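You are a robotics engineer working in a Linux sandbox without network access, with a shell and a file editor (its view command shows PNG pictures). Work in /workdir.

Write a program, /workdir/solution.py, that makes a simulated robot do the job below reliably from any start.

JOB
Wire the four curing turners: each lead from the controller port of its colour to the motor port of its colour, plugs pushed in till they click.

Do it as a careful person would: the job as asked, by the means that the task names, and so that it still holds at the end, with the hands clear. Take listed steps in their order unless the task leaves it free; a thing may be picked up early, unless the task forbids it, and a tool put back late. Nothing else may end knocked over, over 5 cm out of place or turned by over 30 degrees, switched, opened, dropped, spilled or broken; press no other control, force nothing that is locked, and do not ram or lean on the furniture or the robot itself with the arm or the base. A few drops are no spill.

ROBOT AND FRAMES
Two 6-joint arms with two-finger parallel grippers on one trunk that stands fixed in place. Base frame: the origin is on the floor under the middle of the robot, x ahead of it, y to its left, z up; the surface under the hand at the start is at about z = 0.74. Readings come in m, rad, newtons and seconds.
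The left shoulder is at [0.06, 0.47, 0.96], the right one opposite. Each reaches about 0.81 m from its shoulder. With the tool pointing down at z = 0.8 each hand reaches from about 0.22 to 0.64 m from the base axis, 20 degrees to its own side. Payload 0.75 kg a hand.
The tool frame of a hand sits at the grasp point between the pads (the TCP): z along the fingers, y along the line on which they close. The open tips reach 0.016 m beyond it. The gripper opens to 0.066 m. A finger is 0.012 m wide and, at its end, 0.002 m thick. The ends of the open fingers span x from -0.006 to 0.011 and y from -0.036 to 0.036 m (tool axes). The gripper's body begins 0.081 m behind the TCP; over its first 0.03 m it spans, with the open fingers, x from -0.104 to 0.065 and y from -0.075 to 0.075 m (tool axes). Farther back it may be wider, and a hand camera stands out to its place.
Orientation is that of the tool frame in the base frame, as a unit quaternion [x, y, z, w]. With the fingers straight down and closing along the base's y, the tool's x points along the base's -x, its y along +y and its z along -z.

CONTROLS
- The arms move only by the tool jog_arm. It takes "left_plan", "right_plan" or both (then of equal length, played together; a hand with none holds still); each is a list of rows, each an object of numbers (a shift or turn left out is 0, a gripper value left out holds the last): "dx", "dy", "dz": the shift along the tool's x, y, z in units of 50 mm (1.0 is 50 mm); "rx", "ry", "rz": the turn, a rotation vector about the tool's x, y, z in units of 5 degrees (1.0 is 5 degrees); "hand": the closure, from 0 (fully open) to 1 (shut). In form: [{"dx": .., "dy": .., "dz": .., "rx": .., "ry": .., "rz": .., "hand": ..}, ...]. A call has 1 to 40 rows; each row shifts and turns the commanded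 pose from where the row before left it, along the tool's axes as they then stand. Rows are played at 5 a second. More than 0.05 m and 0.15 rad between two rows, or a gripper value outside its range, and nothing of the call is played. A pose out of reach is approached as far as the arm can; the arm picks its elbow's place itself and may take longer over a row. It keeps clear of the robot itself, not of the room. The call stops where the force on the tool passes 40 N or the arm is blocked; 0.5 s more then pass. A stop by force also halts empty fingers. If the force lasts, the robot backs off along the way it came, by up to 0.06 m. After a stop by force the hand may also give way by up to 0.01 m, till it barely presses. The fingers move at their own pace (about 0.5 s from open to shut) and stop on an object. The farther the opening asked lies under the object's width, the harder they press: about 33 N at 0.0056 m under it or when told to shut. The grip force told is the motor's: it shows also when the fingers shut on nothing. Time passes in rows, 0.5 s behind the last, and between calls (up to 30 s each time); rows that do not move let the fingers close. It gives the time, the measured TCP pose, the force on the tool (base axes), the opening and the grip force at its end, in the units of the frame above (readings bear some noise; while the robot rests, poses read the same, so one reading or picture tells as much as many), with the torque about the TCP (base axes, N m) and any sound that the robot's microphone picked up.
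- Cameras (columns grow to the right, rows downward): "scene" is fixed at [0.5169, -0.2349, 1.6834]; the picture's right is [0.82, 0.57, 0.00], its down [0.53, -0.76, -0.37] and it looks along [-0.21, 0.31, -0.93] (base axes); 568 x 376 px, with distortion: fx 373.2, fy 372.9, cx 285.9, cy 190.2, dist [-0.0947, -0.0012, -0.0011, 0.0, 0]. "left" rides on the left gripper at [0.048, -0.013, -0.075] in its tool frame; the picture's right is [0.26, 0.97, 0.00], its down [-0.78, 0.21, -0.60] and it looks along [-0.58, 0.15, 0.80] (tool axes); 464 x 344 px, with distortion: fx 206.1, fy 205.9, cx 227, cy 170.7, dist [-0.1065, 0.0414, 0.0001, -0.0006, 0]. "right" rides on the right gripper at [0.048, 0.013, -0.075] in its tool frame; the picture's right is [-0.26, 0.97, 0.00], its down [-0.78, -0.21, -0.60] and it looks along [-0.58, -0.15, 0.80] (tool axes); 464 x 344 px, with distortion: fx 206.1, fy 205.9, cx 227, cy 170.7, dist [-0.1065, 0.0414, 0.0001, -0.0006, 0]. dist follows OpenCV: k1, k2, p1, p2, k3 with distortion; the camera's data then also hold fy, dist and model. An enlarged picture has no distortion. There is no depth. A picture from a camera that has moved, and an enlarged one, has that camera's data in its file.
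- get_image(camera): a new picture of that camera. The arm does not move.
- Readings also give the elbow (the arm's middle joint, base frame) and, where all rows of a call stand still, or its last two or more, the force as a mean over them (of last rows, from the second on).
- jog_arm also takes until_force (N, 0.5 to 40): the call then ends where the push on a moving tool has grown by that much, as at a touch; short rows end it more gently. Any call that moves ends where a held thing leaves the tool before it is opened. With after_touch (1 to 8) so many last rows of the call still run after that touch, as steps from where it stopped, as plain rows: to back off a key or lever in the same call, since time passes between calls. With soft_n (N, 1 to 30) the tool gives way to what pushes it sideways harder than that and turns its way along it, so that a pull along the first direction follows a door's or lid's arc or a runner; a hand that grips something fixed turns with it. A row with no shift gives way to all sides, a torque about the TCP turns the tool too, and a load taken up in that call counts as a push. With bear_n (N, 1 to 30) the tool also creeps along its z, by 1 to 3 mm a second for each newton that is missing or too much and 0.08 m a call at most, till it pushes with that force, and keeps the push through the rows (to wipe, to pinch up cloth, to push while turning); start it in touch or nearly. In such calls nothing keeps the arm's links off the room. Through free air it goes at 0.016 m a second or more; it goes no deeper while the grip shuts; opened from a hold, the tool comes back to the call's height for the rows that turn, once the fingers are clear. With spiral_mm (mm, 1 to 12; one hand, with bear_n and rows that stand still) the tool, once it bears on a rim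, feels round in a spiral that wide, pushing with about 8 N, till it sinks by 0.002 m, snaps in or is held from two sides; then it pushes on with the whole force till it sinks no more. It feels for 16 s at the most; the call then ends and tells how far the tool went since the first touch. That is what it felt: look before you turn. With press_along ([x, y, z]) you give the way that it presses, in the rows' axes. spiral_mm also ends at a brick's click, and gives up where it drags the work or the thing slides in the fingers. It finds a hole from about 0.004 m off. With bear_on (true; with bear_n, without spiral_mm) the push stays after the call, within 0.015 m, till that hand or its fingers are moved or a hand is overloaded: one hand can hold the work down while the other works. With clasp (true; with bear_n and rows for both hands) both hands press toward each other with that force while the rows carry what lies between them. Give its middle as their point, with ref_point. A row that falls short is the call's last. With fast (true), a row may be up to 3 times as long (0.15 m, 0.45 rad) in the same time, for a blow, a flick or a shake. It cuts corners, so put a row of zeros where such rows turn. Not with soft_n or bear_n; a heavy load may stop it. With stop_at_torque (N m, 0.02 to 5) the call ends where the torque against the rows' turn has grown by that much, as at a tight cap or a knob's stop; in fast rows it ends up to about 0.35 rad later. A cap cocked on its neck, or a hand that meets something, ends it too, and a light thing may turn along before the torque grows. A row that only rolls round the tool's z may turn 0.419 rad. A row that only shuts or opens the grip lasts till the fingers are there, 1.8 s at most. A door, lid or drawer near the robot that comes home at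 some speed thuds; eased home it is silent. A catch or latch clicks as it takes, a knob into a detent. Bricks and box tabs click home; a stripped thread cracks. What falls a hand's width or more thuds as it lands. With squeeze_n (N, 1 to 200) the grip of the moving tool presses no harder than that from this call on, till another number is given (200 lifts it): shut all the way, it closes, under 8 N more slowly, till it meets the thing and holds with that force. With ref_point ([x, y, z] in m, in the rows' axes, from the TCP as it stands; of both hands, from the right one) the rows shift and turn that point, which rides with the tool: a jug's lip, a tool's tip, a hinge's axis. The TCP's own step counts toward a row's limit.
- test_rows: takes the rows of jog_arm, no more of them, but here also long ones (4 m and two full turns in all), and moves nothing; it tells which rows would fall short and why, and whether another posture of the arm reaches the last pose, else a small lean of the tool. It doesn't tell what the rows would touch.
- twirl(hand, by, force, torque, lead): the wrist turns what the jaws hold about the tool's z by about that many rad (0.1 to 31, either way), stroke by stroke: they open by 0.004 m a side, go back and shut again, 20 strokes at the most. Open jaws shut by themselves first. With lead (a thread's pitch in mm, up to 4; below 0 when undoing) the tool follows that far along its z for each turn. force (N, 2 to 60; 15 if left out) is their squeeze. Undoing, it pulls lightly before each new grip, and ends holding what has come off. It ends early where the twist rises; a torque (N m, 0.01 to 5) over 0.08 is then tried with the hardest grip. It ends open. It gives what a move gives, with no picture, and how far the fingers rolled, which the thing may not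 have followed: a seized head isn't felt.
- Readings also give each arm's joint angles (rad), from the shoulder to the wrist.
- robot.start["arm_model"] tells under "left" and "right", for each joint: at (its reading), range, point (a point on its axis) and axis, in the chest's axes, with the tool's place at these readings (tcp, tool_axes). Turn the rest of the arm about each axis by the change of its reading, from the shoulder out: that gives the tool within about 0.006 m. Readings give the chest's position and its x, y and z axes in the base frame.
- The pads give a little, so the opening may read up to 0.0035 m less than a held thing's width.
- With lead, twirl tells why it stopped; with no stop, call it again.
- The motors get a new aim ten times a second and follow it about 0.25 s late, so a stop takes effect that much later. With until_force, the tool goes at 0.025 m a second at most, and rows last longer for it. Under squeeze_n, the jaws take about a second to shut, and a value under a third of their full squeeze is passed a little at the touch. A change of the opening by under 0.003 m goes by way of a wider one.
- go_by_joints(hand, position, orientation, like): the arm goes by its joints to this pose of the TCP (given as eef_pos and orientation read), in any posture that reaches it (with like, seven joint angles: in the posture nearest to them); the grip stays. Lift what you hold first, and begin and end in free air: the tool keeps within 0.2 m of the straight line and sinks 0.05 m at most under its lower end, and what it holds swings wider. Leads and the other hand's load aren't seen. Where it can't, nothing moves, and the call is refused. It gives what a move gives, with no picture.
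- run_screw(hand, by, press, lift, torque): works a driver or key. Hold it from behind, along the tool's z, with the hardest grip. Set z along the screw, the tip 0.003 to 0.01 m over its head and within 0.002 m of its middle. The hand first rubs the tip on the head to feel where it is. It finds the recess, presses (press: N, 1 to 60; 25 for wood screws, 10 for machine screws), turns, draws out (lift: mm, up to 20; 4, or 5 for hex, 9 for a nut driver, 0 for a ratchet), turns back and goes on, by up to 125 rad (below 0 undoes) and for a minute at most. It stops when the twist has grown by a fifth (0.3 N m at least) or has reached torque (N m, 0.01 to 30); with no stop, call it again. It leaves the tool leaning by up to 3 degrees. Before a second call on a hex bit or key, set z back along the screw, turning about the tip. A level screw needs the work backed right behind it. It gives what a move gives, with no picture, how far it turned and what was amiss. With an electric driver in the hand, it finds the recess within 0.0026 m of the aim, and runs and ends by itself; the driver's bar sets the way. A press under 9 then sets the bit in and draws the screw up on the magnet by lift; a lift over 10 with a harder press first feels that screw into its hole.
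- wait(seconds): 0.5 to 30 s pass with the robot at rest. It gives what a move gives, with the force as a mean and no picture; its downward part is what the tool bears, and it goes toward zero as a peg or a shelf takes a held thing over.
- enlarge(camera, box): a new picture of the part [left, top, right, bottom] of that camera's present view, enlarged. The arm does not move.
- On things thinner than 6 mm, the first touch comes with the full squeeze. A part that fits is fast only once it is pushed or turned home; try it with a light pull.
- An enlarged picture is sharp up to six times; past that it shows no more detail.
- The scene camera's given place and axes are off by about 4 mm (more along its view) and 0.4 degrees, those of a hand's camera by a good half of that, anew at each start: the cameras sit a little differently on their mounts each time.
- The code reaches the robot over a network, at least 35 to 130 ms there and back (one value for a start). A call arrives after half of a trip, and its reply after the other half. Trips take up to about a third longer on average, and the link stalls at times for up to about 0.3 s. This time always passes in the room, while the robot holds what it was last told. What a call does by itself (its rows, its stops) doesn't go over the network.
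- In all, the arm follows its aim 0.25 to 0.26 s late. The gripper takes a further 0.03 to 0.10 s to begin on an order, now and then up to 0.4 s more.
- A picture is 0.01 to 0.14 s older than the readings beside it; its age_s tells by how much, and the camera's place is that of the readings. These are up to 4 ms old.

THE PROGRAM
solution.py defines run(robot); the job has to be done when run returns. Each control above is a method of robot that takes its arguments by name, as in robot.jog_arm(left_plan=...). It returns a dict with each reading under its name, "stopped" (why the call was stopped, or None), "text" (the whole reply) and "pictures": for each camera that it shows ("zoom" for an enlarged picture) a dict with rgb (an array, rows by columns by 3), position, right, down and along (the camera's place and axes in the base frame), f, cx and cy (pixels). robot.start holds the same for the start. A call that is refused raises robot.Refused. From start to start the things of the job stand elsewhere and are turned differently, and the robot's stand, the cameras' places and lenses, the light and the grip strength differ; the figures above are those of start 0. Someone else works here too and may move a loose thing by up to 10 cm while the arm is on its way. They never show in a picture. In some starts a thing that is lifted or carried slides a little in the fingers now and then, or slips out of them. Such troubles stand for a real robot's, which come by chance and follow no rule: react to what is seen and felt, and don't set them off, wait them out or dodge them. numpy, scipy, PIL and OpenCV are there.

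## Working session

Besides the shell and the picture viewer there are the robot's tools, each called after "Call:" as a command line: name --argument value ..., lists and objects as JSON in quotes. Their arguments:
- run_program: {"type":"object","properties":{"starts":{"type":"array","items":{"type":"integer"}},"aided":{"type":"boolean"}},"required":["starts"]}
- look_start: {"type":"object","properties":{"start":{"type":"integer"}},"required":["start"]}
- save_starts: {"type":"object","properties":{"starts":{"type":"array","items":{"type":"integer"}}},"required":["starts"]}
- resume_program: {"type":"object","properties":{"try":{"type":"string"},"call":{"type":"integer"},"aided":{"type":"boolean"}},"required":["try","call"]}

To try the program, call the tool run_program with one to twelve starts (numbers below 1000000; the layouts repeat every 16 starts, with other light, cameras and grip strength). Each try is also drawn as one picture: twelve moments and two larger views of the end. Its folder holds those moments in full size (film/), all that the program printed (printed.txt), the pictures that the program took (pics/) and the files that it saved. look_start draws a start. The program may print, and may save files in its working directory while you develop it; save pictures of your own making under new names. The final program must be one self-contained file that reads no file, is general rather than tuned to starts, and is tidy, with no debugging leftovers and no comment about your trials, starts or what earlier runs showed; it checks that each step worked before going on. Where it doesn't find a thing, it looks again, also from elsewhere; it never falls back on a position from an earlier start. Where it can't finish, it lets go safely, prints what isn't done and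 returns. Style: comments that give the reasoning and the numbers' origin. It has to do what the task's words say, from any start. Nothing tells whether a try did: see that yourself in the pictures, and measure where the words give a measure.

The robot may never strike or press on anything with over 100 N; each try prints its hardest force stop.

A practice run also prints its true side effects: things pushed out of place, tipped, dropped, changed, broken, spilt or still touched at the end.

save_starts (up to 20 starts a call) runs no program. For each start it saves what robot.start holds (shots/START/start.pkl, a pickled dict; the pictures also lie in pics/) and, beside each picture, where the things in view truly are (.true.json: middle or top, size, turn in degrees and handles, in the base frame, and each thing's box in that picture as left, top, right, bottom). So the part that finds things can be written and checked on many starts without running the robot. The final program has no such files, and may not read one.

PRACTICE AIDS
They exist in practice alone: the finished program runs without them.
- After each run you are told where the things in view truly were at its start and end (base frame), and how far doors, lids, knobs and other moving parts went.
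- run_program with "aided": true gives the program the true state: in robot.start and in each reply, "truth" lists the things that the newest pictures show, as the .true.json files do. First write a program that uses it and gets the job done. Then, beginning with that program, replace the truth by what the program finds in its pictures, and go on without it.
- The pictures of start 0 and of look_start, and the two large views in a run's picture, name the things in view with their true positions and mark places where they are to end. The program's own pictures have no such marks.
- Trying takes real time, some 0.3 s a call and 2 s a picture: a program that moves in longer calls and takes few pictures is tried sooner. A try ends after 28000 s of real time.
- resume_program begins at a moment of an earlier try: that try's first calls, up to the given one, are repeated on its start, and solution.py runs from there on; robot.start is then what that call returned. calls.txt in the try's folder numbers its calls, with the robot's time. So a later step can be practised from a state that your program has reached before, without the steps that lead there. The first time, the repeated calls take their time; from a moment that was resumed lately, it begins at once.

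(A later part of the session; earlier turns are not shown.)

View /workdir/v/a.png

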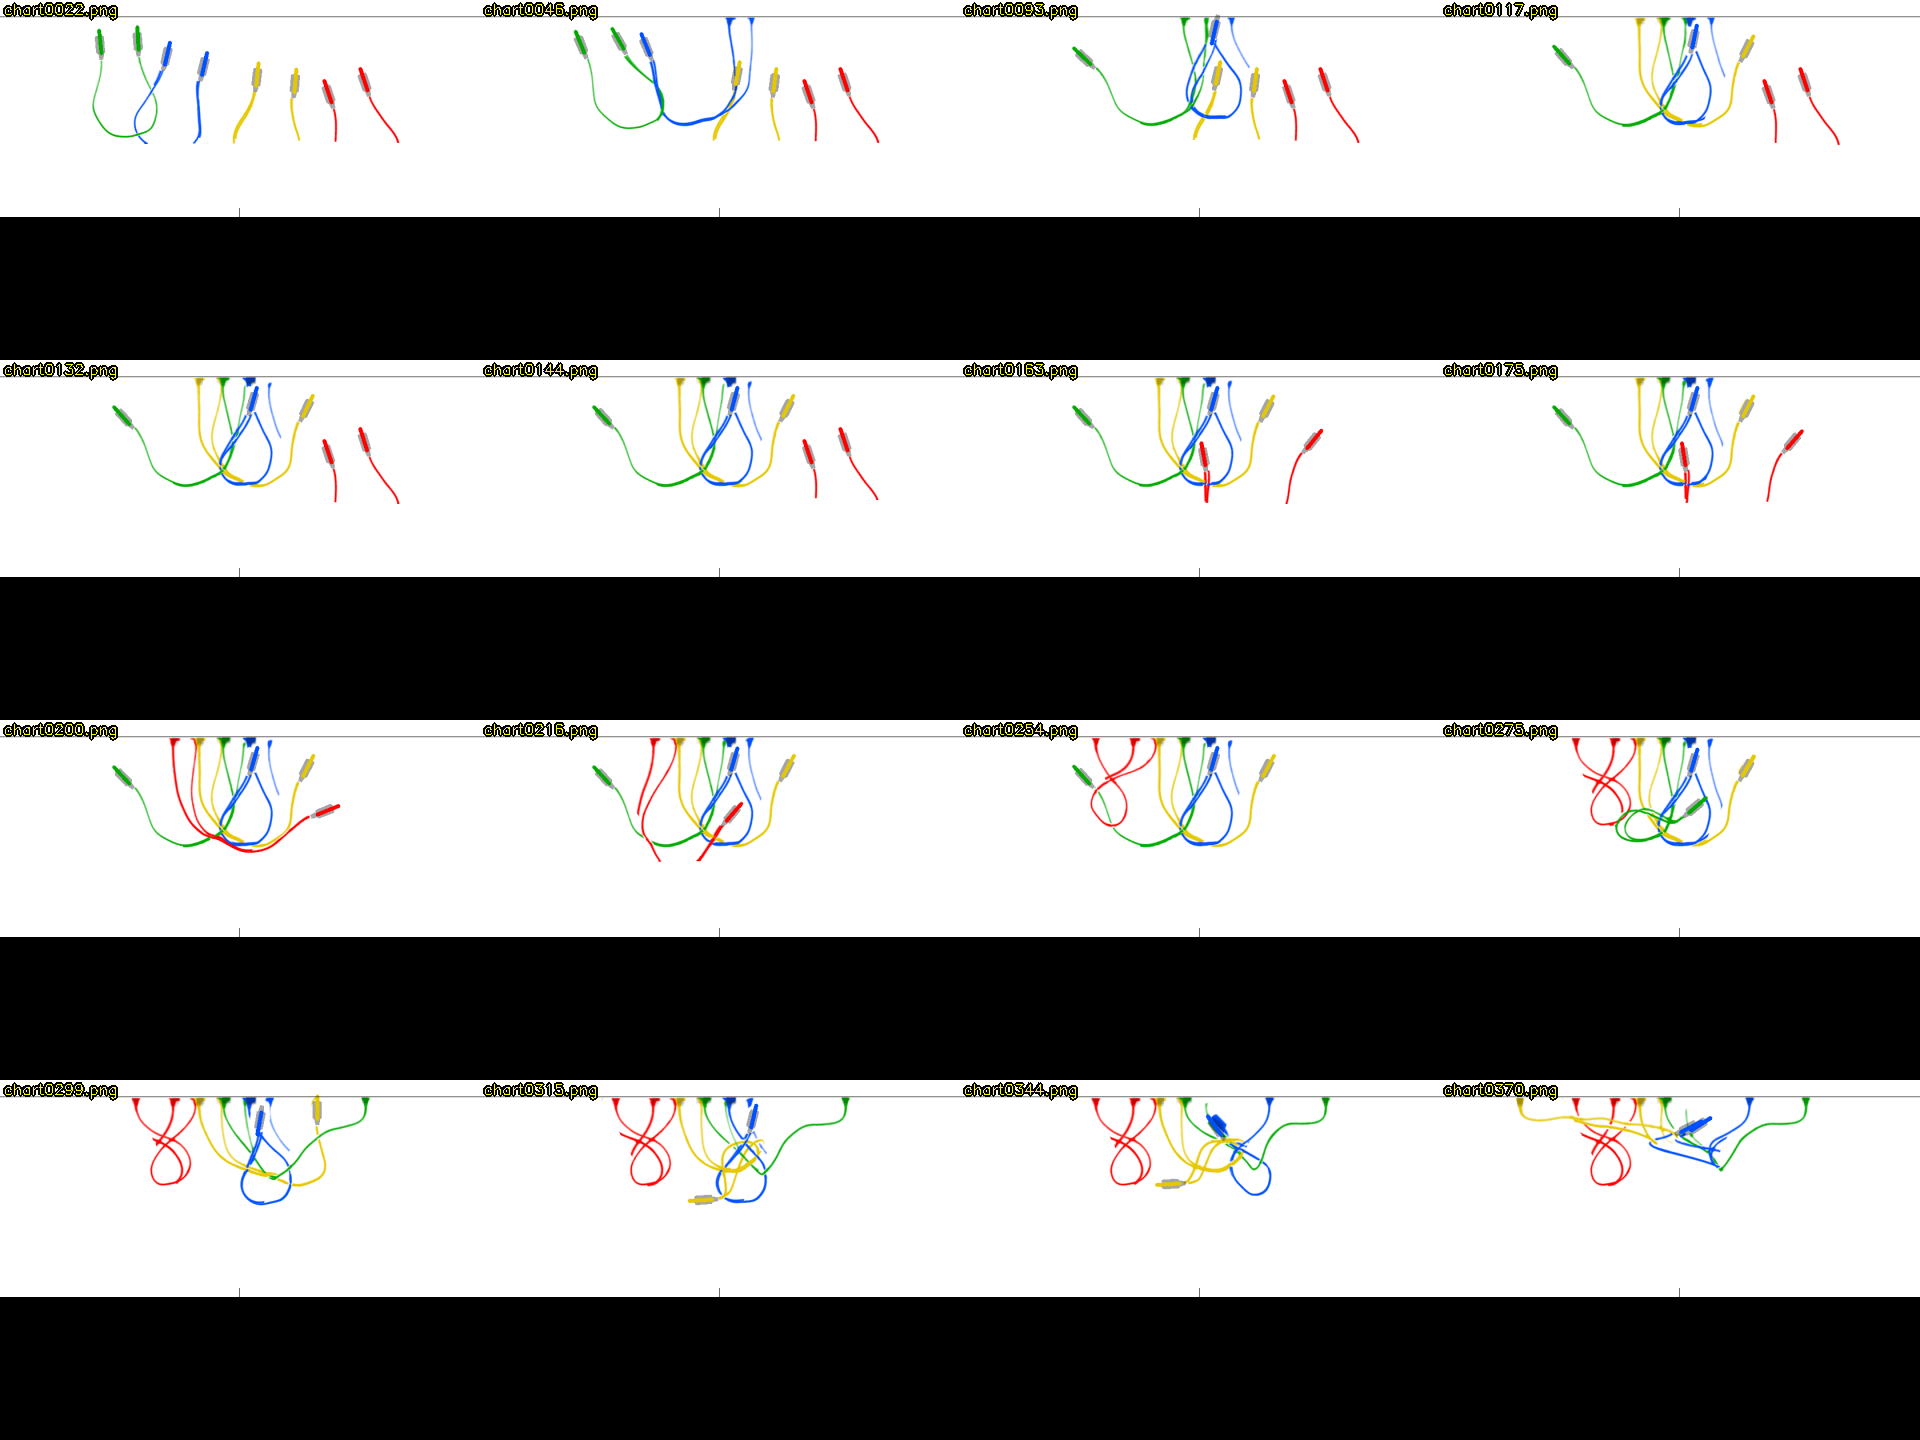

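```bash
cd /workdir && cat > cm.py <<'E'
import sys,glob,cv2,numpy as np
run=sys.argv[1]; cols=int(sys.argv[2]) if len(sys.argv)>2 else 4
fs=sorted(glob.glob(f'/workdir/runs/{run}/chart*.png'))
if len(sys.argv)>3: fs=fs[int(sys.argv[3]):int(sys.argv[4])]
o=[]
for f in fs:
    im=cv2.imread(f)[:320]; im=cv2.resize(im,None,fx=1640/cols/im.shape[1],fy=1640/cols/im.shape[1],interpolation=cv2.INTER_AREA)
    cv2.putText(im,f[-8:-4],(3,im.shape[0]-5),0,0.5,(0,0,0),1); im[:,-1]=0; im[-1]=0; o.append(im)
while len(o)%cols: o.append(np.zeros_like(o[0]))
cv2.imwrite('/workdir/v/c.png',np.vstack([np.hstack(o[i:i+cols]) for i in range(0,len(o),cols)]))
E
for s in 7 12; do echo == $s; cut -c1-150 runs/012_start$s/notes.txt | grep -v " chart \|sight\| pick \|feel_down\|after push" | sed 's/stopped in row.*//' ; done; python3 cm.py 012_start7; cp v/c.png v/a.png; python3 cm.py 012_start12
```

```text
== 7
[22 p14] right hand takes the blue plug at [ 0.414 -0.026]
    [40 p18] before push [-2.5  0.1  0.7] [ 0. -0. -0.] stretch 0.52 [ -9.7 -10.6   2.4]
    [41] ['the right tool went since the first touch: [0.0057, 0.0001, -0.0001]', 'heard: snap', '
[43 p18]   clicked into the controller
[46 p20] right hand takes the blue plug at [0.445 0.026]
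    [65 p24] before push [-2.5 -0.6  0.5] [ 0.  0. -0.] stretch 0.455 [-8.6 -6.4  2.2]
    [66] ['the right tool went since the first touch: [0.0061, 0.0001, -0.0011]', 'heard: snap', '
[68 p24]   clicked into the motor
[71 p26] right hand takes the red plug at [ 0.383 -0.271]
    [90 p30] before push [-4.7  2.7  0.5] [24. -0. -0.] stretch 0.554 [-12.4 -11.7   3. ]
    [91] ['the right tool went since the first touch: [0.0007, 0.0094, -0.0033]']
[91 p30]   no click from the red plug
    [101 p33] before push [-2.2  0.1 -1.5] [24.  0.  0.] stretch 0.554 [-10.1 -13.8   2.7]
    [102] ['the right tool went since the first touch: [0.0072, 0.0013, -0.0029]', 'heard: snap', '
[104 p33]   clicked into the controller
[107 p35] right hand takes the yellow plug at [ 0.428 -0.163]
[117 p36]   the fingers closed to 2.5 mm, not on the yellow plug
[122 p38] left hand takes the green plug at [0.407 0.148]
    [140 p42] before push [-2.6 -0.5  1. ] [-24.  -0.   0.] stretch 0.562 [-8.   7.1  2.7]
    [141] ['the left tool went since the first touch: [0.006, -0.0001, -0.0002]', 'heard: snap', '
[143 p42]   clicked into the controller
[146 p44] right hand takes the red plug at [ 0.395 -0.201]
[154 p45]   laid down at [0.395 0.015]
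[162 p47] left hand takes the red plug at [ 0.399 -0.019]
    [182 p51] before push [-3.6 -0.  -1.6] [-0.  0.  0.] stretch 0.483 [-7.8  7.   2.8]
    [183] ['the left tool went since the first touch: [0.0056, 0.0, 0.0005]', 'heard: snap', '
[185 p51]   clicked into the motor
[188 p53] left hand takes the green plug at [0.493 0.169]
[199 p54]   a finger stopped 18 mm above the table
[203 p56] right hand takes the yellow plug at [ 0.406 -0.1  ]
[213 p57]   laid down at [ 0.35 -0.06]
[221 p59] right hand takes the yellow plug at [ 0.356 -0.056]
    [239 p63] before push [-3.5 -0.2 -0.3] [18.  0.  0.] stretch 0.538 [-10.9 -11.1   2.4]
    [240] ['the right tool went since the first touch: [0.0063, 0.0003, -0.0007]', 'heard: snap', '
[242 p63]   clicked into the controller
[245 p65] right hand takes the yellow plug at [ 0.429 -0.132]
[253 p66]   laid down at [0.32 0.06]
[261 p68] left hand takes the yellow plug at [0.362 0.053]
[271 p69]   laid down at [0.335 0.105]
[279 p71] left hand takes the yellow plug at [0.349 0.099]
    [297 p75] before push [-2.8 -0.5 -0.2] [0. 0. 0.] stretch 0.426 [-6.6  4.7  3.5]
    [298] ['the left tool went since the first touch: [0.006, 0.0, 0.0]', 'heard: snap', '
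[300 p75]   clicked into the motor
[303 p77] left hand takes the green plug at [0.492 0.166]
[314 p78]   a finger stopped 17 mm above the table
[318 p80] left hand takes the green plug at [0.492 0.166]
[329 p81]   a finger stopped 18 mm above the table
[333 p83] left hand takes the green plug at [0.492 0.166]
[340 p84]   a finger stopped 15 mm above the table
[344 p86] left hand takes the green plug at [0.493 0.166]
[350 p87]   a finger stopped 13 mm above the table
[354 p89] left hand takes the green plug at [0.493 0.165]
[360 p90]   a finger stopped 13 mm above the table
[364 p92] left hand takes the green plug at [0.492 0.167]
[370 p93]   a finger stopped 13 mm above the table
[374 p95] left hand takes the green plug at [0.493 0.167]
[380 p96]   a finger stopped 12 mm above the table
[384 p98] left hand takes the green plug at [0.492 0.166]
[390 p99]   a finger stopped 12 mm above the table
[394 p101] left hand takes the green plug at [0.493 0.166]
[402 p102]   a finger stopped 12 mm above the table
[406 p104] left hand takes the green plug at [0.493 0.166]
[412 p105]   a finger stopped 12 mm above the table
[416 p107] left hand takes the green plug at [0.492 0.166]
[425 p108]   a finger stopped 12 mm above the table
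[429 p110] not plugged in: [('green', 'motor')]
== 12
[22 p14] left hand takes the blue plug at [0.443 0.173]
    [41 p18] before push [-3.3  0.9 -0.3] [ 0.  0. -0.] stretch 0.539 [-7.8  8.1  2.5]
    [42] ['the left tool went since the first touch: [0.0059, -0.0001, 0.0004]', 'heard: snap', '
[44 p18]   clicked into the controller
[47 p20] left hand takes the yellow plug at [ 0.42  -0.002]
    [65 p24] before push [-2.7 -0.2 -0.4] [ 0. -0.  0.] stretch 0.476 [-7.7  7.2  3.1]
    [66] ['the left tool went since the first touch: [0.0058, 0.0001, 0.0003]', 'heard: snap', '
[68 p24]   clicked into the controller
[71 p26] left hand takes the blue plug at [0.428 0.223]
    [90 p30] before push [-1.5  0.8  0.1] [-24.  -0.   0.] stretch 0.553 [-10.5  10.8   2.2]
    [91] ['the left tool went since the first touch: [0.0058, -0.0002, -0.0001]', 'heard: snap', '
[93 p30]   clicked into the motor
[96 p32] left hand takes the green plug at [0.436 0.374]
    [115 p36] before push [-3.6 -0.5  0.1] [ 0. -0.  0.] stretch 0.507 [-8.3  8.2  2. ]
    [116] ['the left tool went since the first touch: [0.0084, 0.0014, 0.0]', 'heard: snap', '
[118 p36]   clicked into the controller
[121 p38] left hand takes the yellow plug at [0.459 0.095]
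    [139 p42] before push [-2.7  4.4 -0.4] [ 0. -0.  1.] stretch 0.365 [-6.9 -0.4  3.9]
    [140] ['the left tool went since the first touch: [0.0045, -0.0008, 0.0015]']
[140 p42]   no click from the yellow plug
    [150 p45] before push [-3.2 -0.5 -0.1] [-0. -0. -0.] stretch 0.361 [-6.7 -1.   3.1]
    [151] ['the left tool went since the first touch: [0.0068, -0.0029, 0.0005]', '
[151 p45]   no click from the yellow plug
    [161 p48] before push [-3.4 -0.9 -0.4] [-0.  0. -0.] stretch 0.362 [-7.3 -0.7  3.6]
    [162] ['the left tool went since the first touch: [0.0063, -0.0003, 0.0007]', '
[162 p48]   no click from the yellow plug
[163 p48]   laid down at [0.38  0.075]
[171 p50] left hand takes the yellow plug at [0.363 0.101]
[173 p51]   the yellow plug is not where it was seen
[176 p53] left hand takes the red plug at [ 0.444 -0.068]
    [194 p57] before push [-2.3  0.6  0.3] [ 0.  0. -0.] stretch 0.451 [-6.4  5.9  2.4]
    [195] ['the left tool went since the first touch: [0.0064, -0.0005, 0.0002]', 'heard: snap', '
[197 p57]   clicked into the controller
[200 p59] left hand takes the red plug at [ 0.396 -0.02 ]
    [218 p63] before push [-3.6  0.2 -0.6] [ 0. -0. -0.] stretch 0.398 [-6.7  3.7  2.4]
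    [219] ['the left tool went since the first touch: [0.0062, -0.0003, 0.0003]', 'heard: snap', '
[221 p63]   clicked into the motor
[224 p65] left hand takes the green plug at [0.368 0.136]
[234 p66]   laid down at [0.35 0.03]
    [235] ['heard: pop']
[242 p68] right hand takes the green plug at [0.357 0.04 ]
    [260 p72] before push [-3.5 -0.3  0.1] [-0. -0. -0.] stretch 0.494 [-9.4 -8.6  2. ]
    [261] ['the right tool went since the first touch: [0.006, 0.0001, 0.0002]', 'heard: snap', '
[263 p72]   clicked into the motor
[266 p74] left hand takes the yellow plug at [0.363 0.095]
[268 p75]   the yellow plug is not where it was seen
[271 p77] left hand takes the yellow plug at [0.363 0.095]
    [289 p81] before push [-3.  -0.8  0.5] [ 0. -0. -0.] stretch 0.331 [-7.3  1.1  2.7]
    [290] ['the left tool went since the first touch: [0.0089, 0.0015, 0.0012]', 'heard: snap', '
[292 p81]   clicked into the motor
[295 p83] not plugged in: []
```

View /workdir/v/a.png

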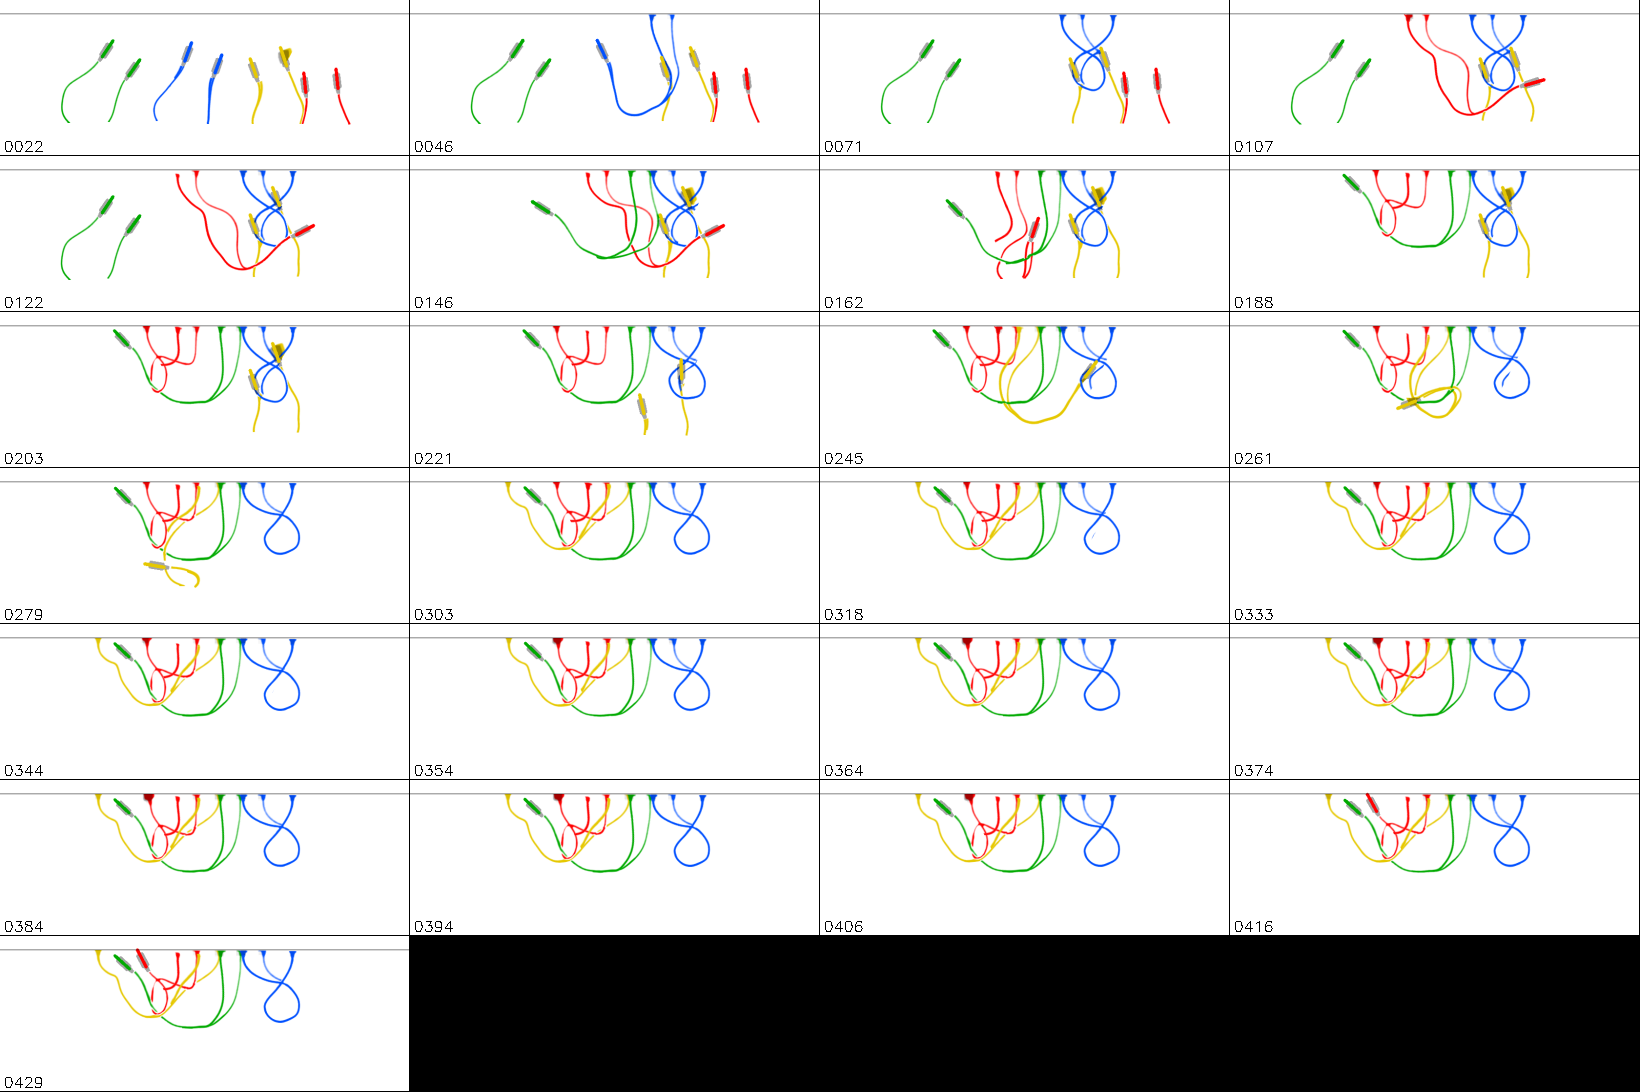

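View /workdir/v/c.png

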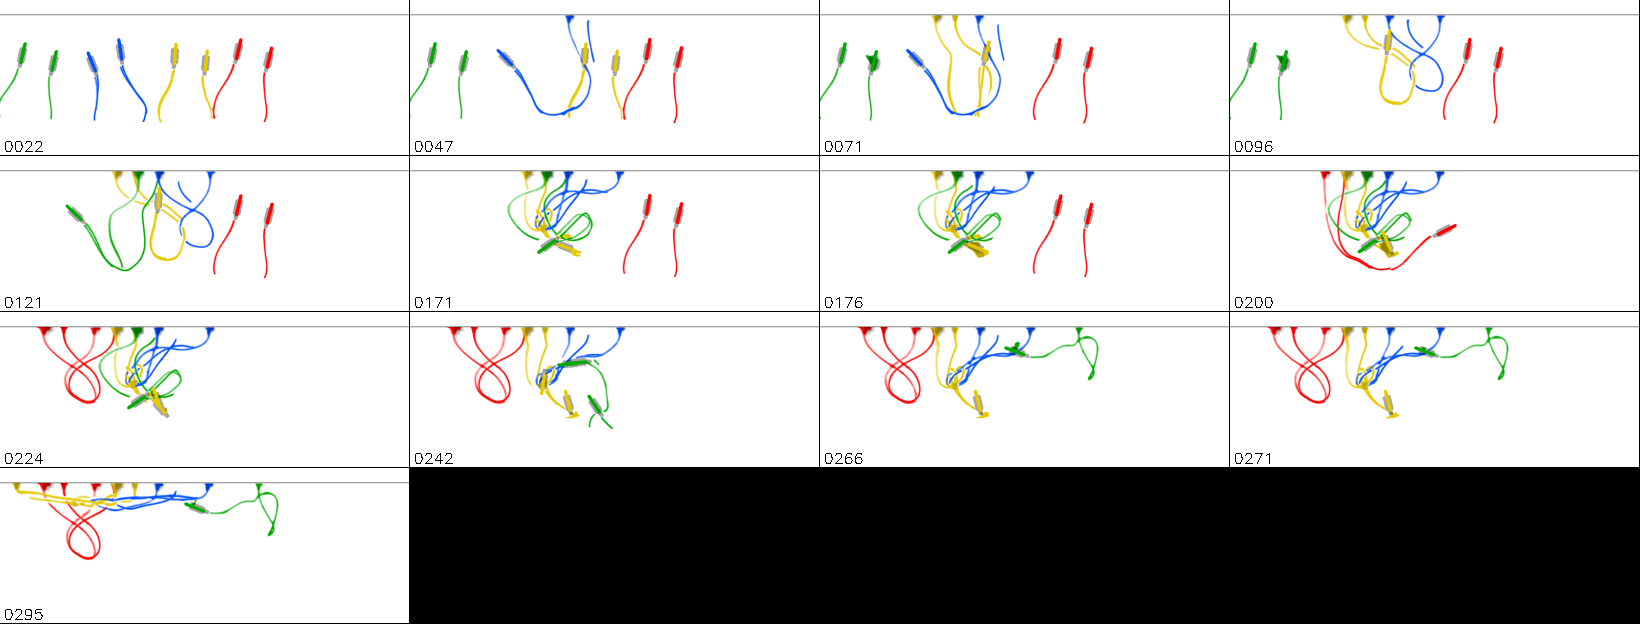

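```bash
cd /workdir && ls && wc -l p*_*.py x_dev.py
```

```text
__pycache__
build.sh
cm.py
geo.py
mont.py
off.py
p1_base.py
p2_vision.py
p3_motion.py
p4_table.py
p5_hands.py
p6_job.py
pics
runs
shots
solution.py
start0
v
x_cal.py
x_common.py
x_dev.py
x_fric.py
x_ins.py
x_ins2.py
x_log.py
x_survey.py
xlib.py
   87 p1_base.py
  388 p2_vision.py
  241 p3_motion.py
  119 p4_table.py
  194 p5_hands.py
  127 p6_job.py
   82 x_dev.py
 1238 total
```

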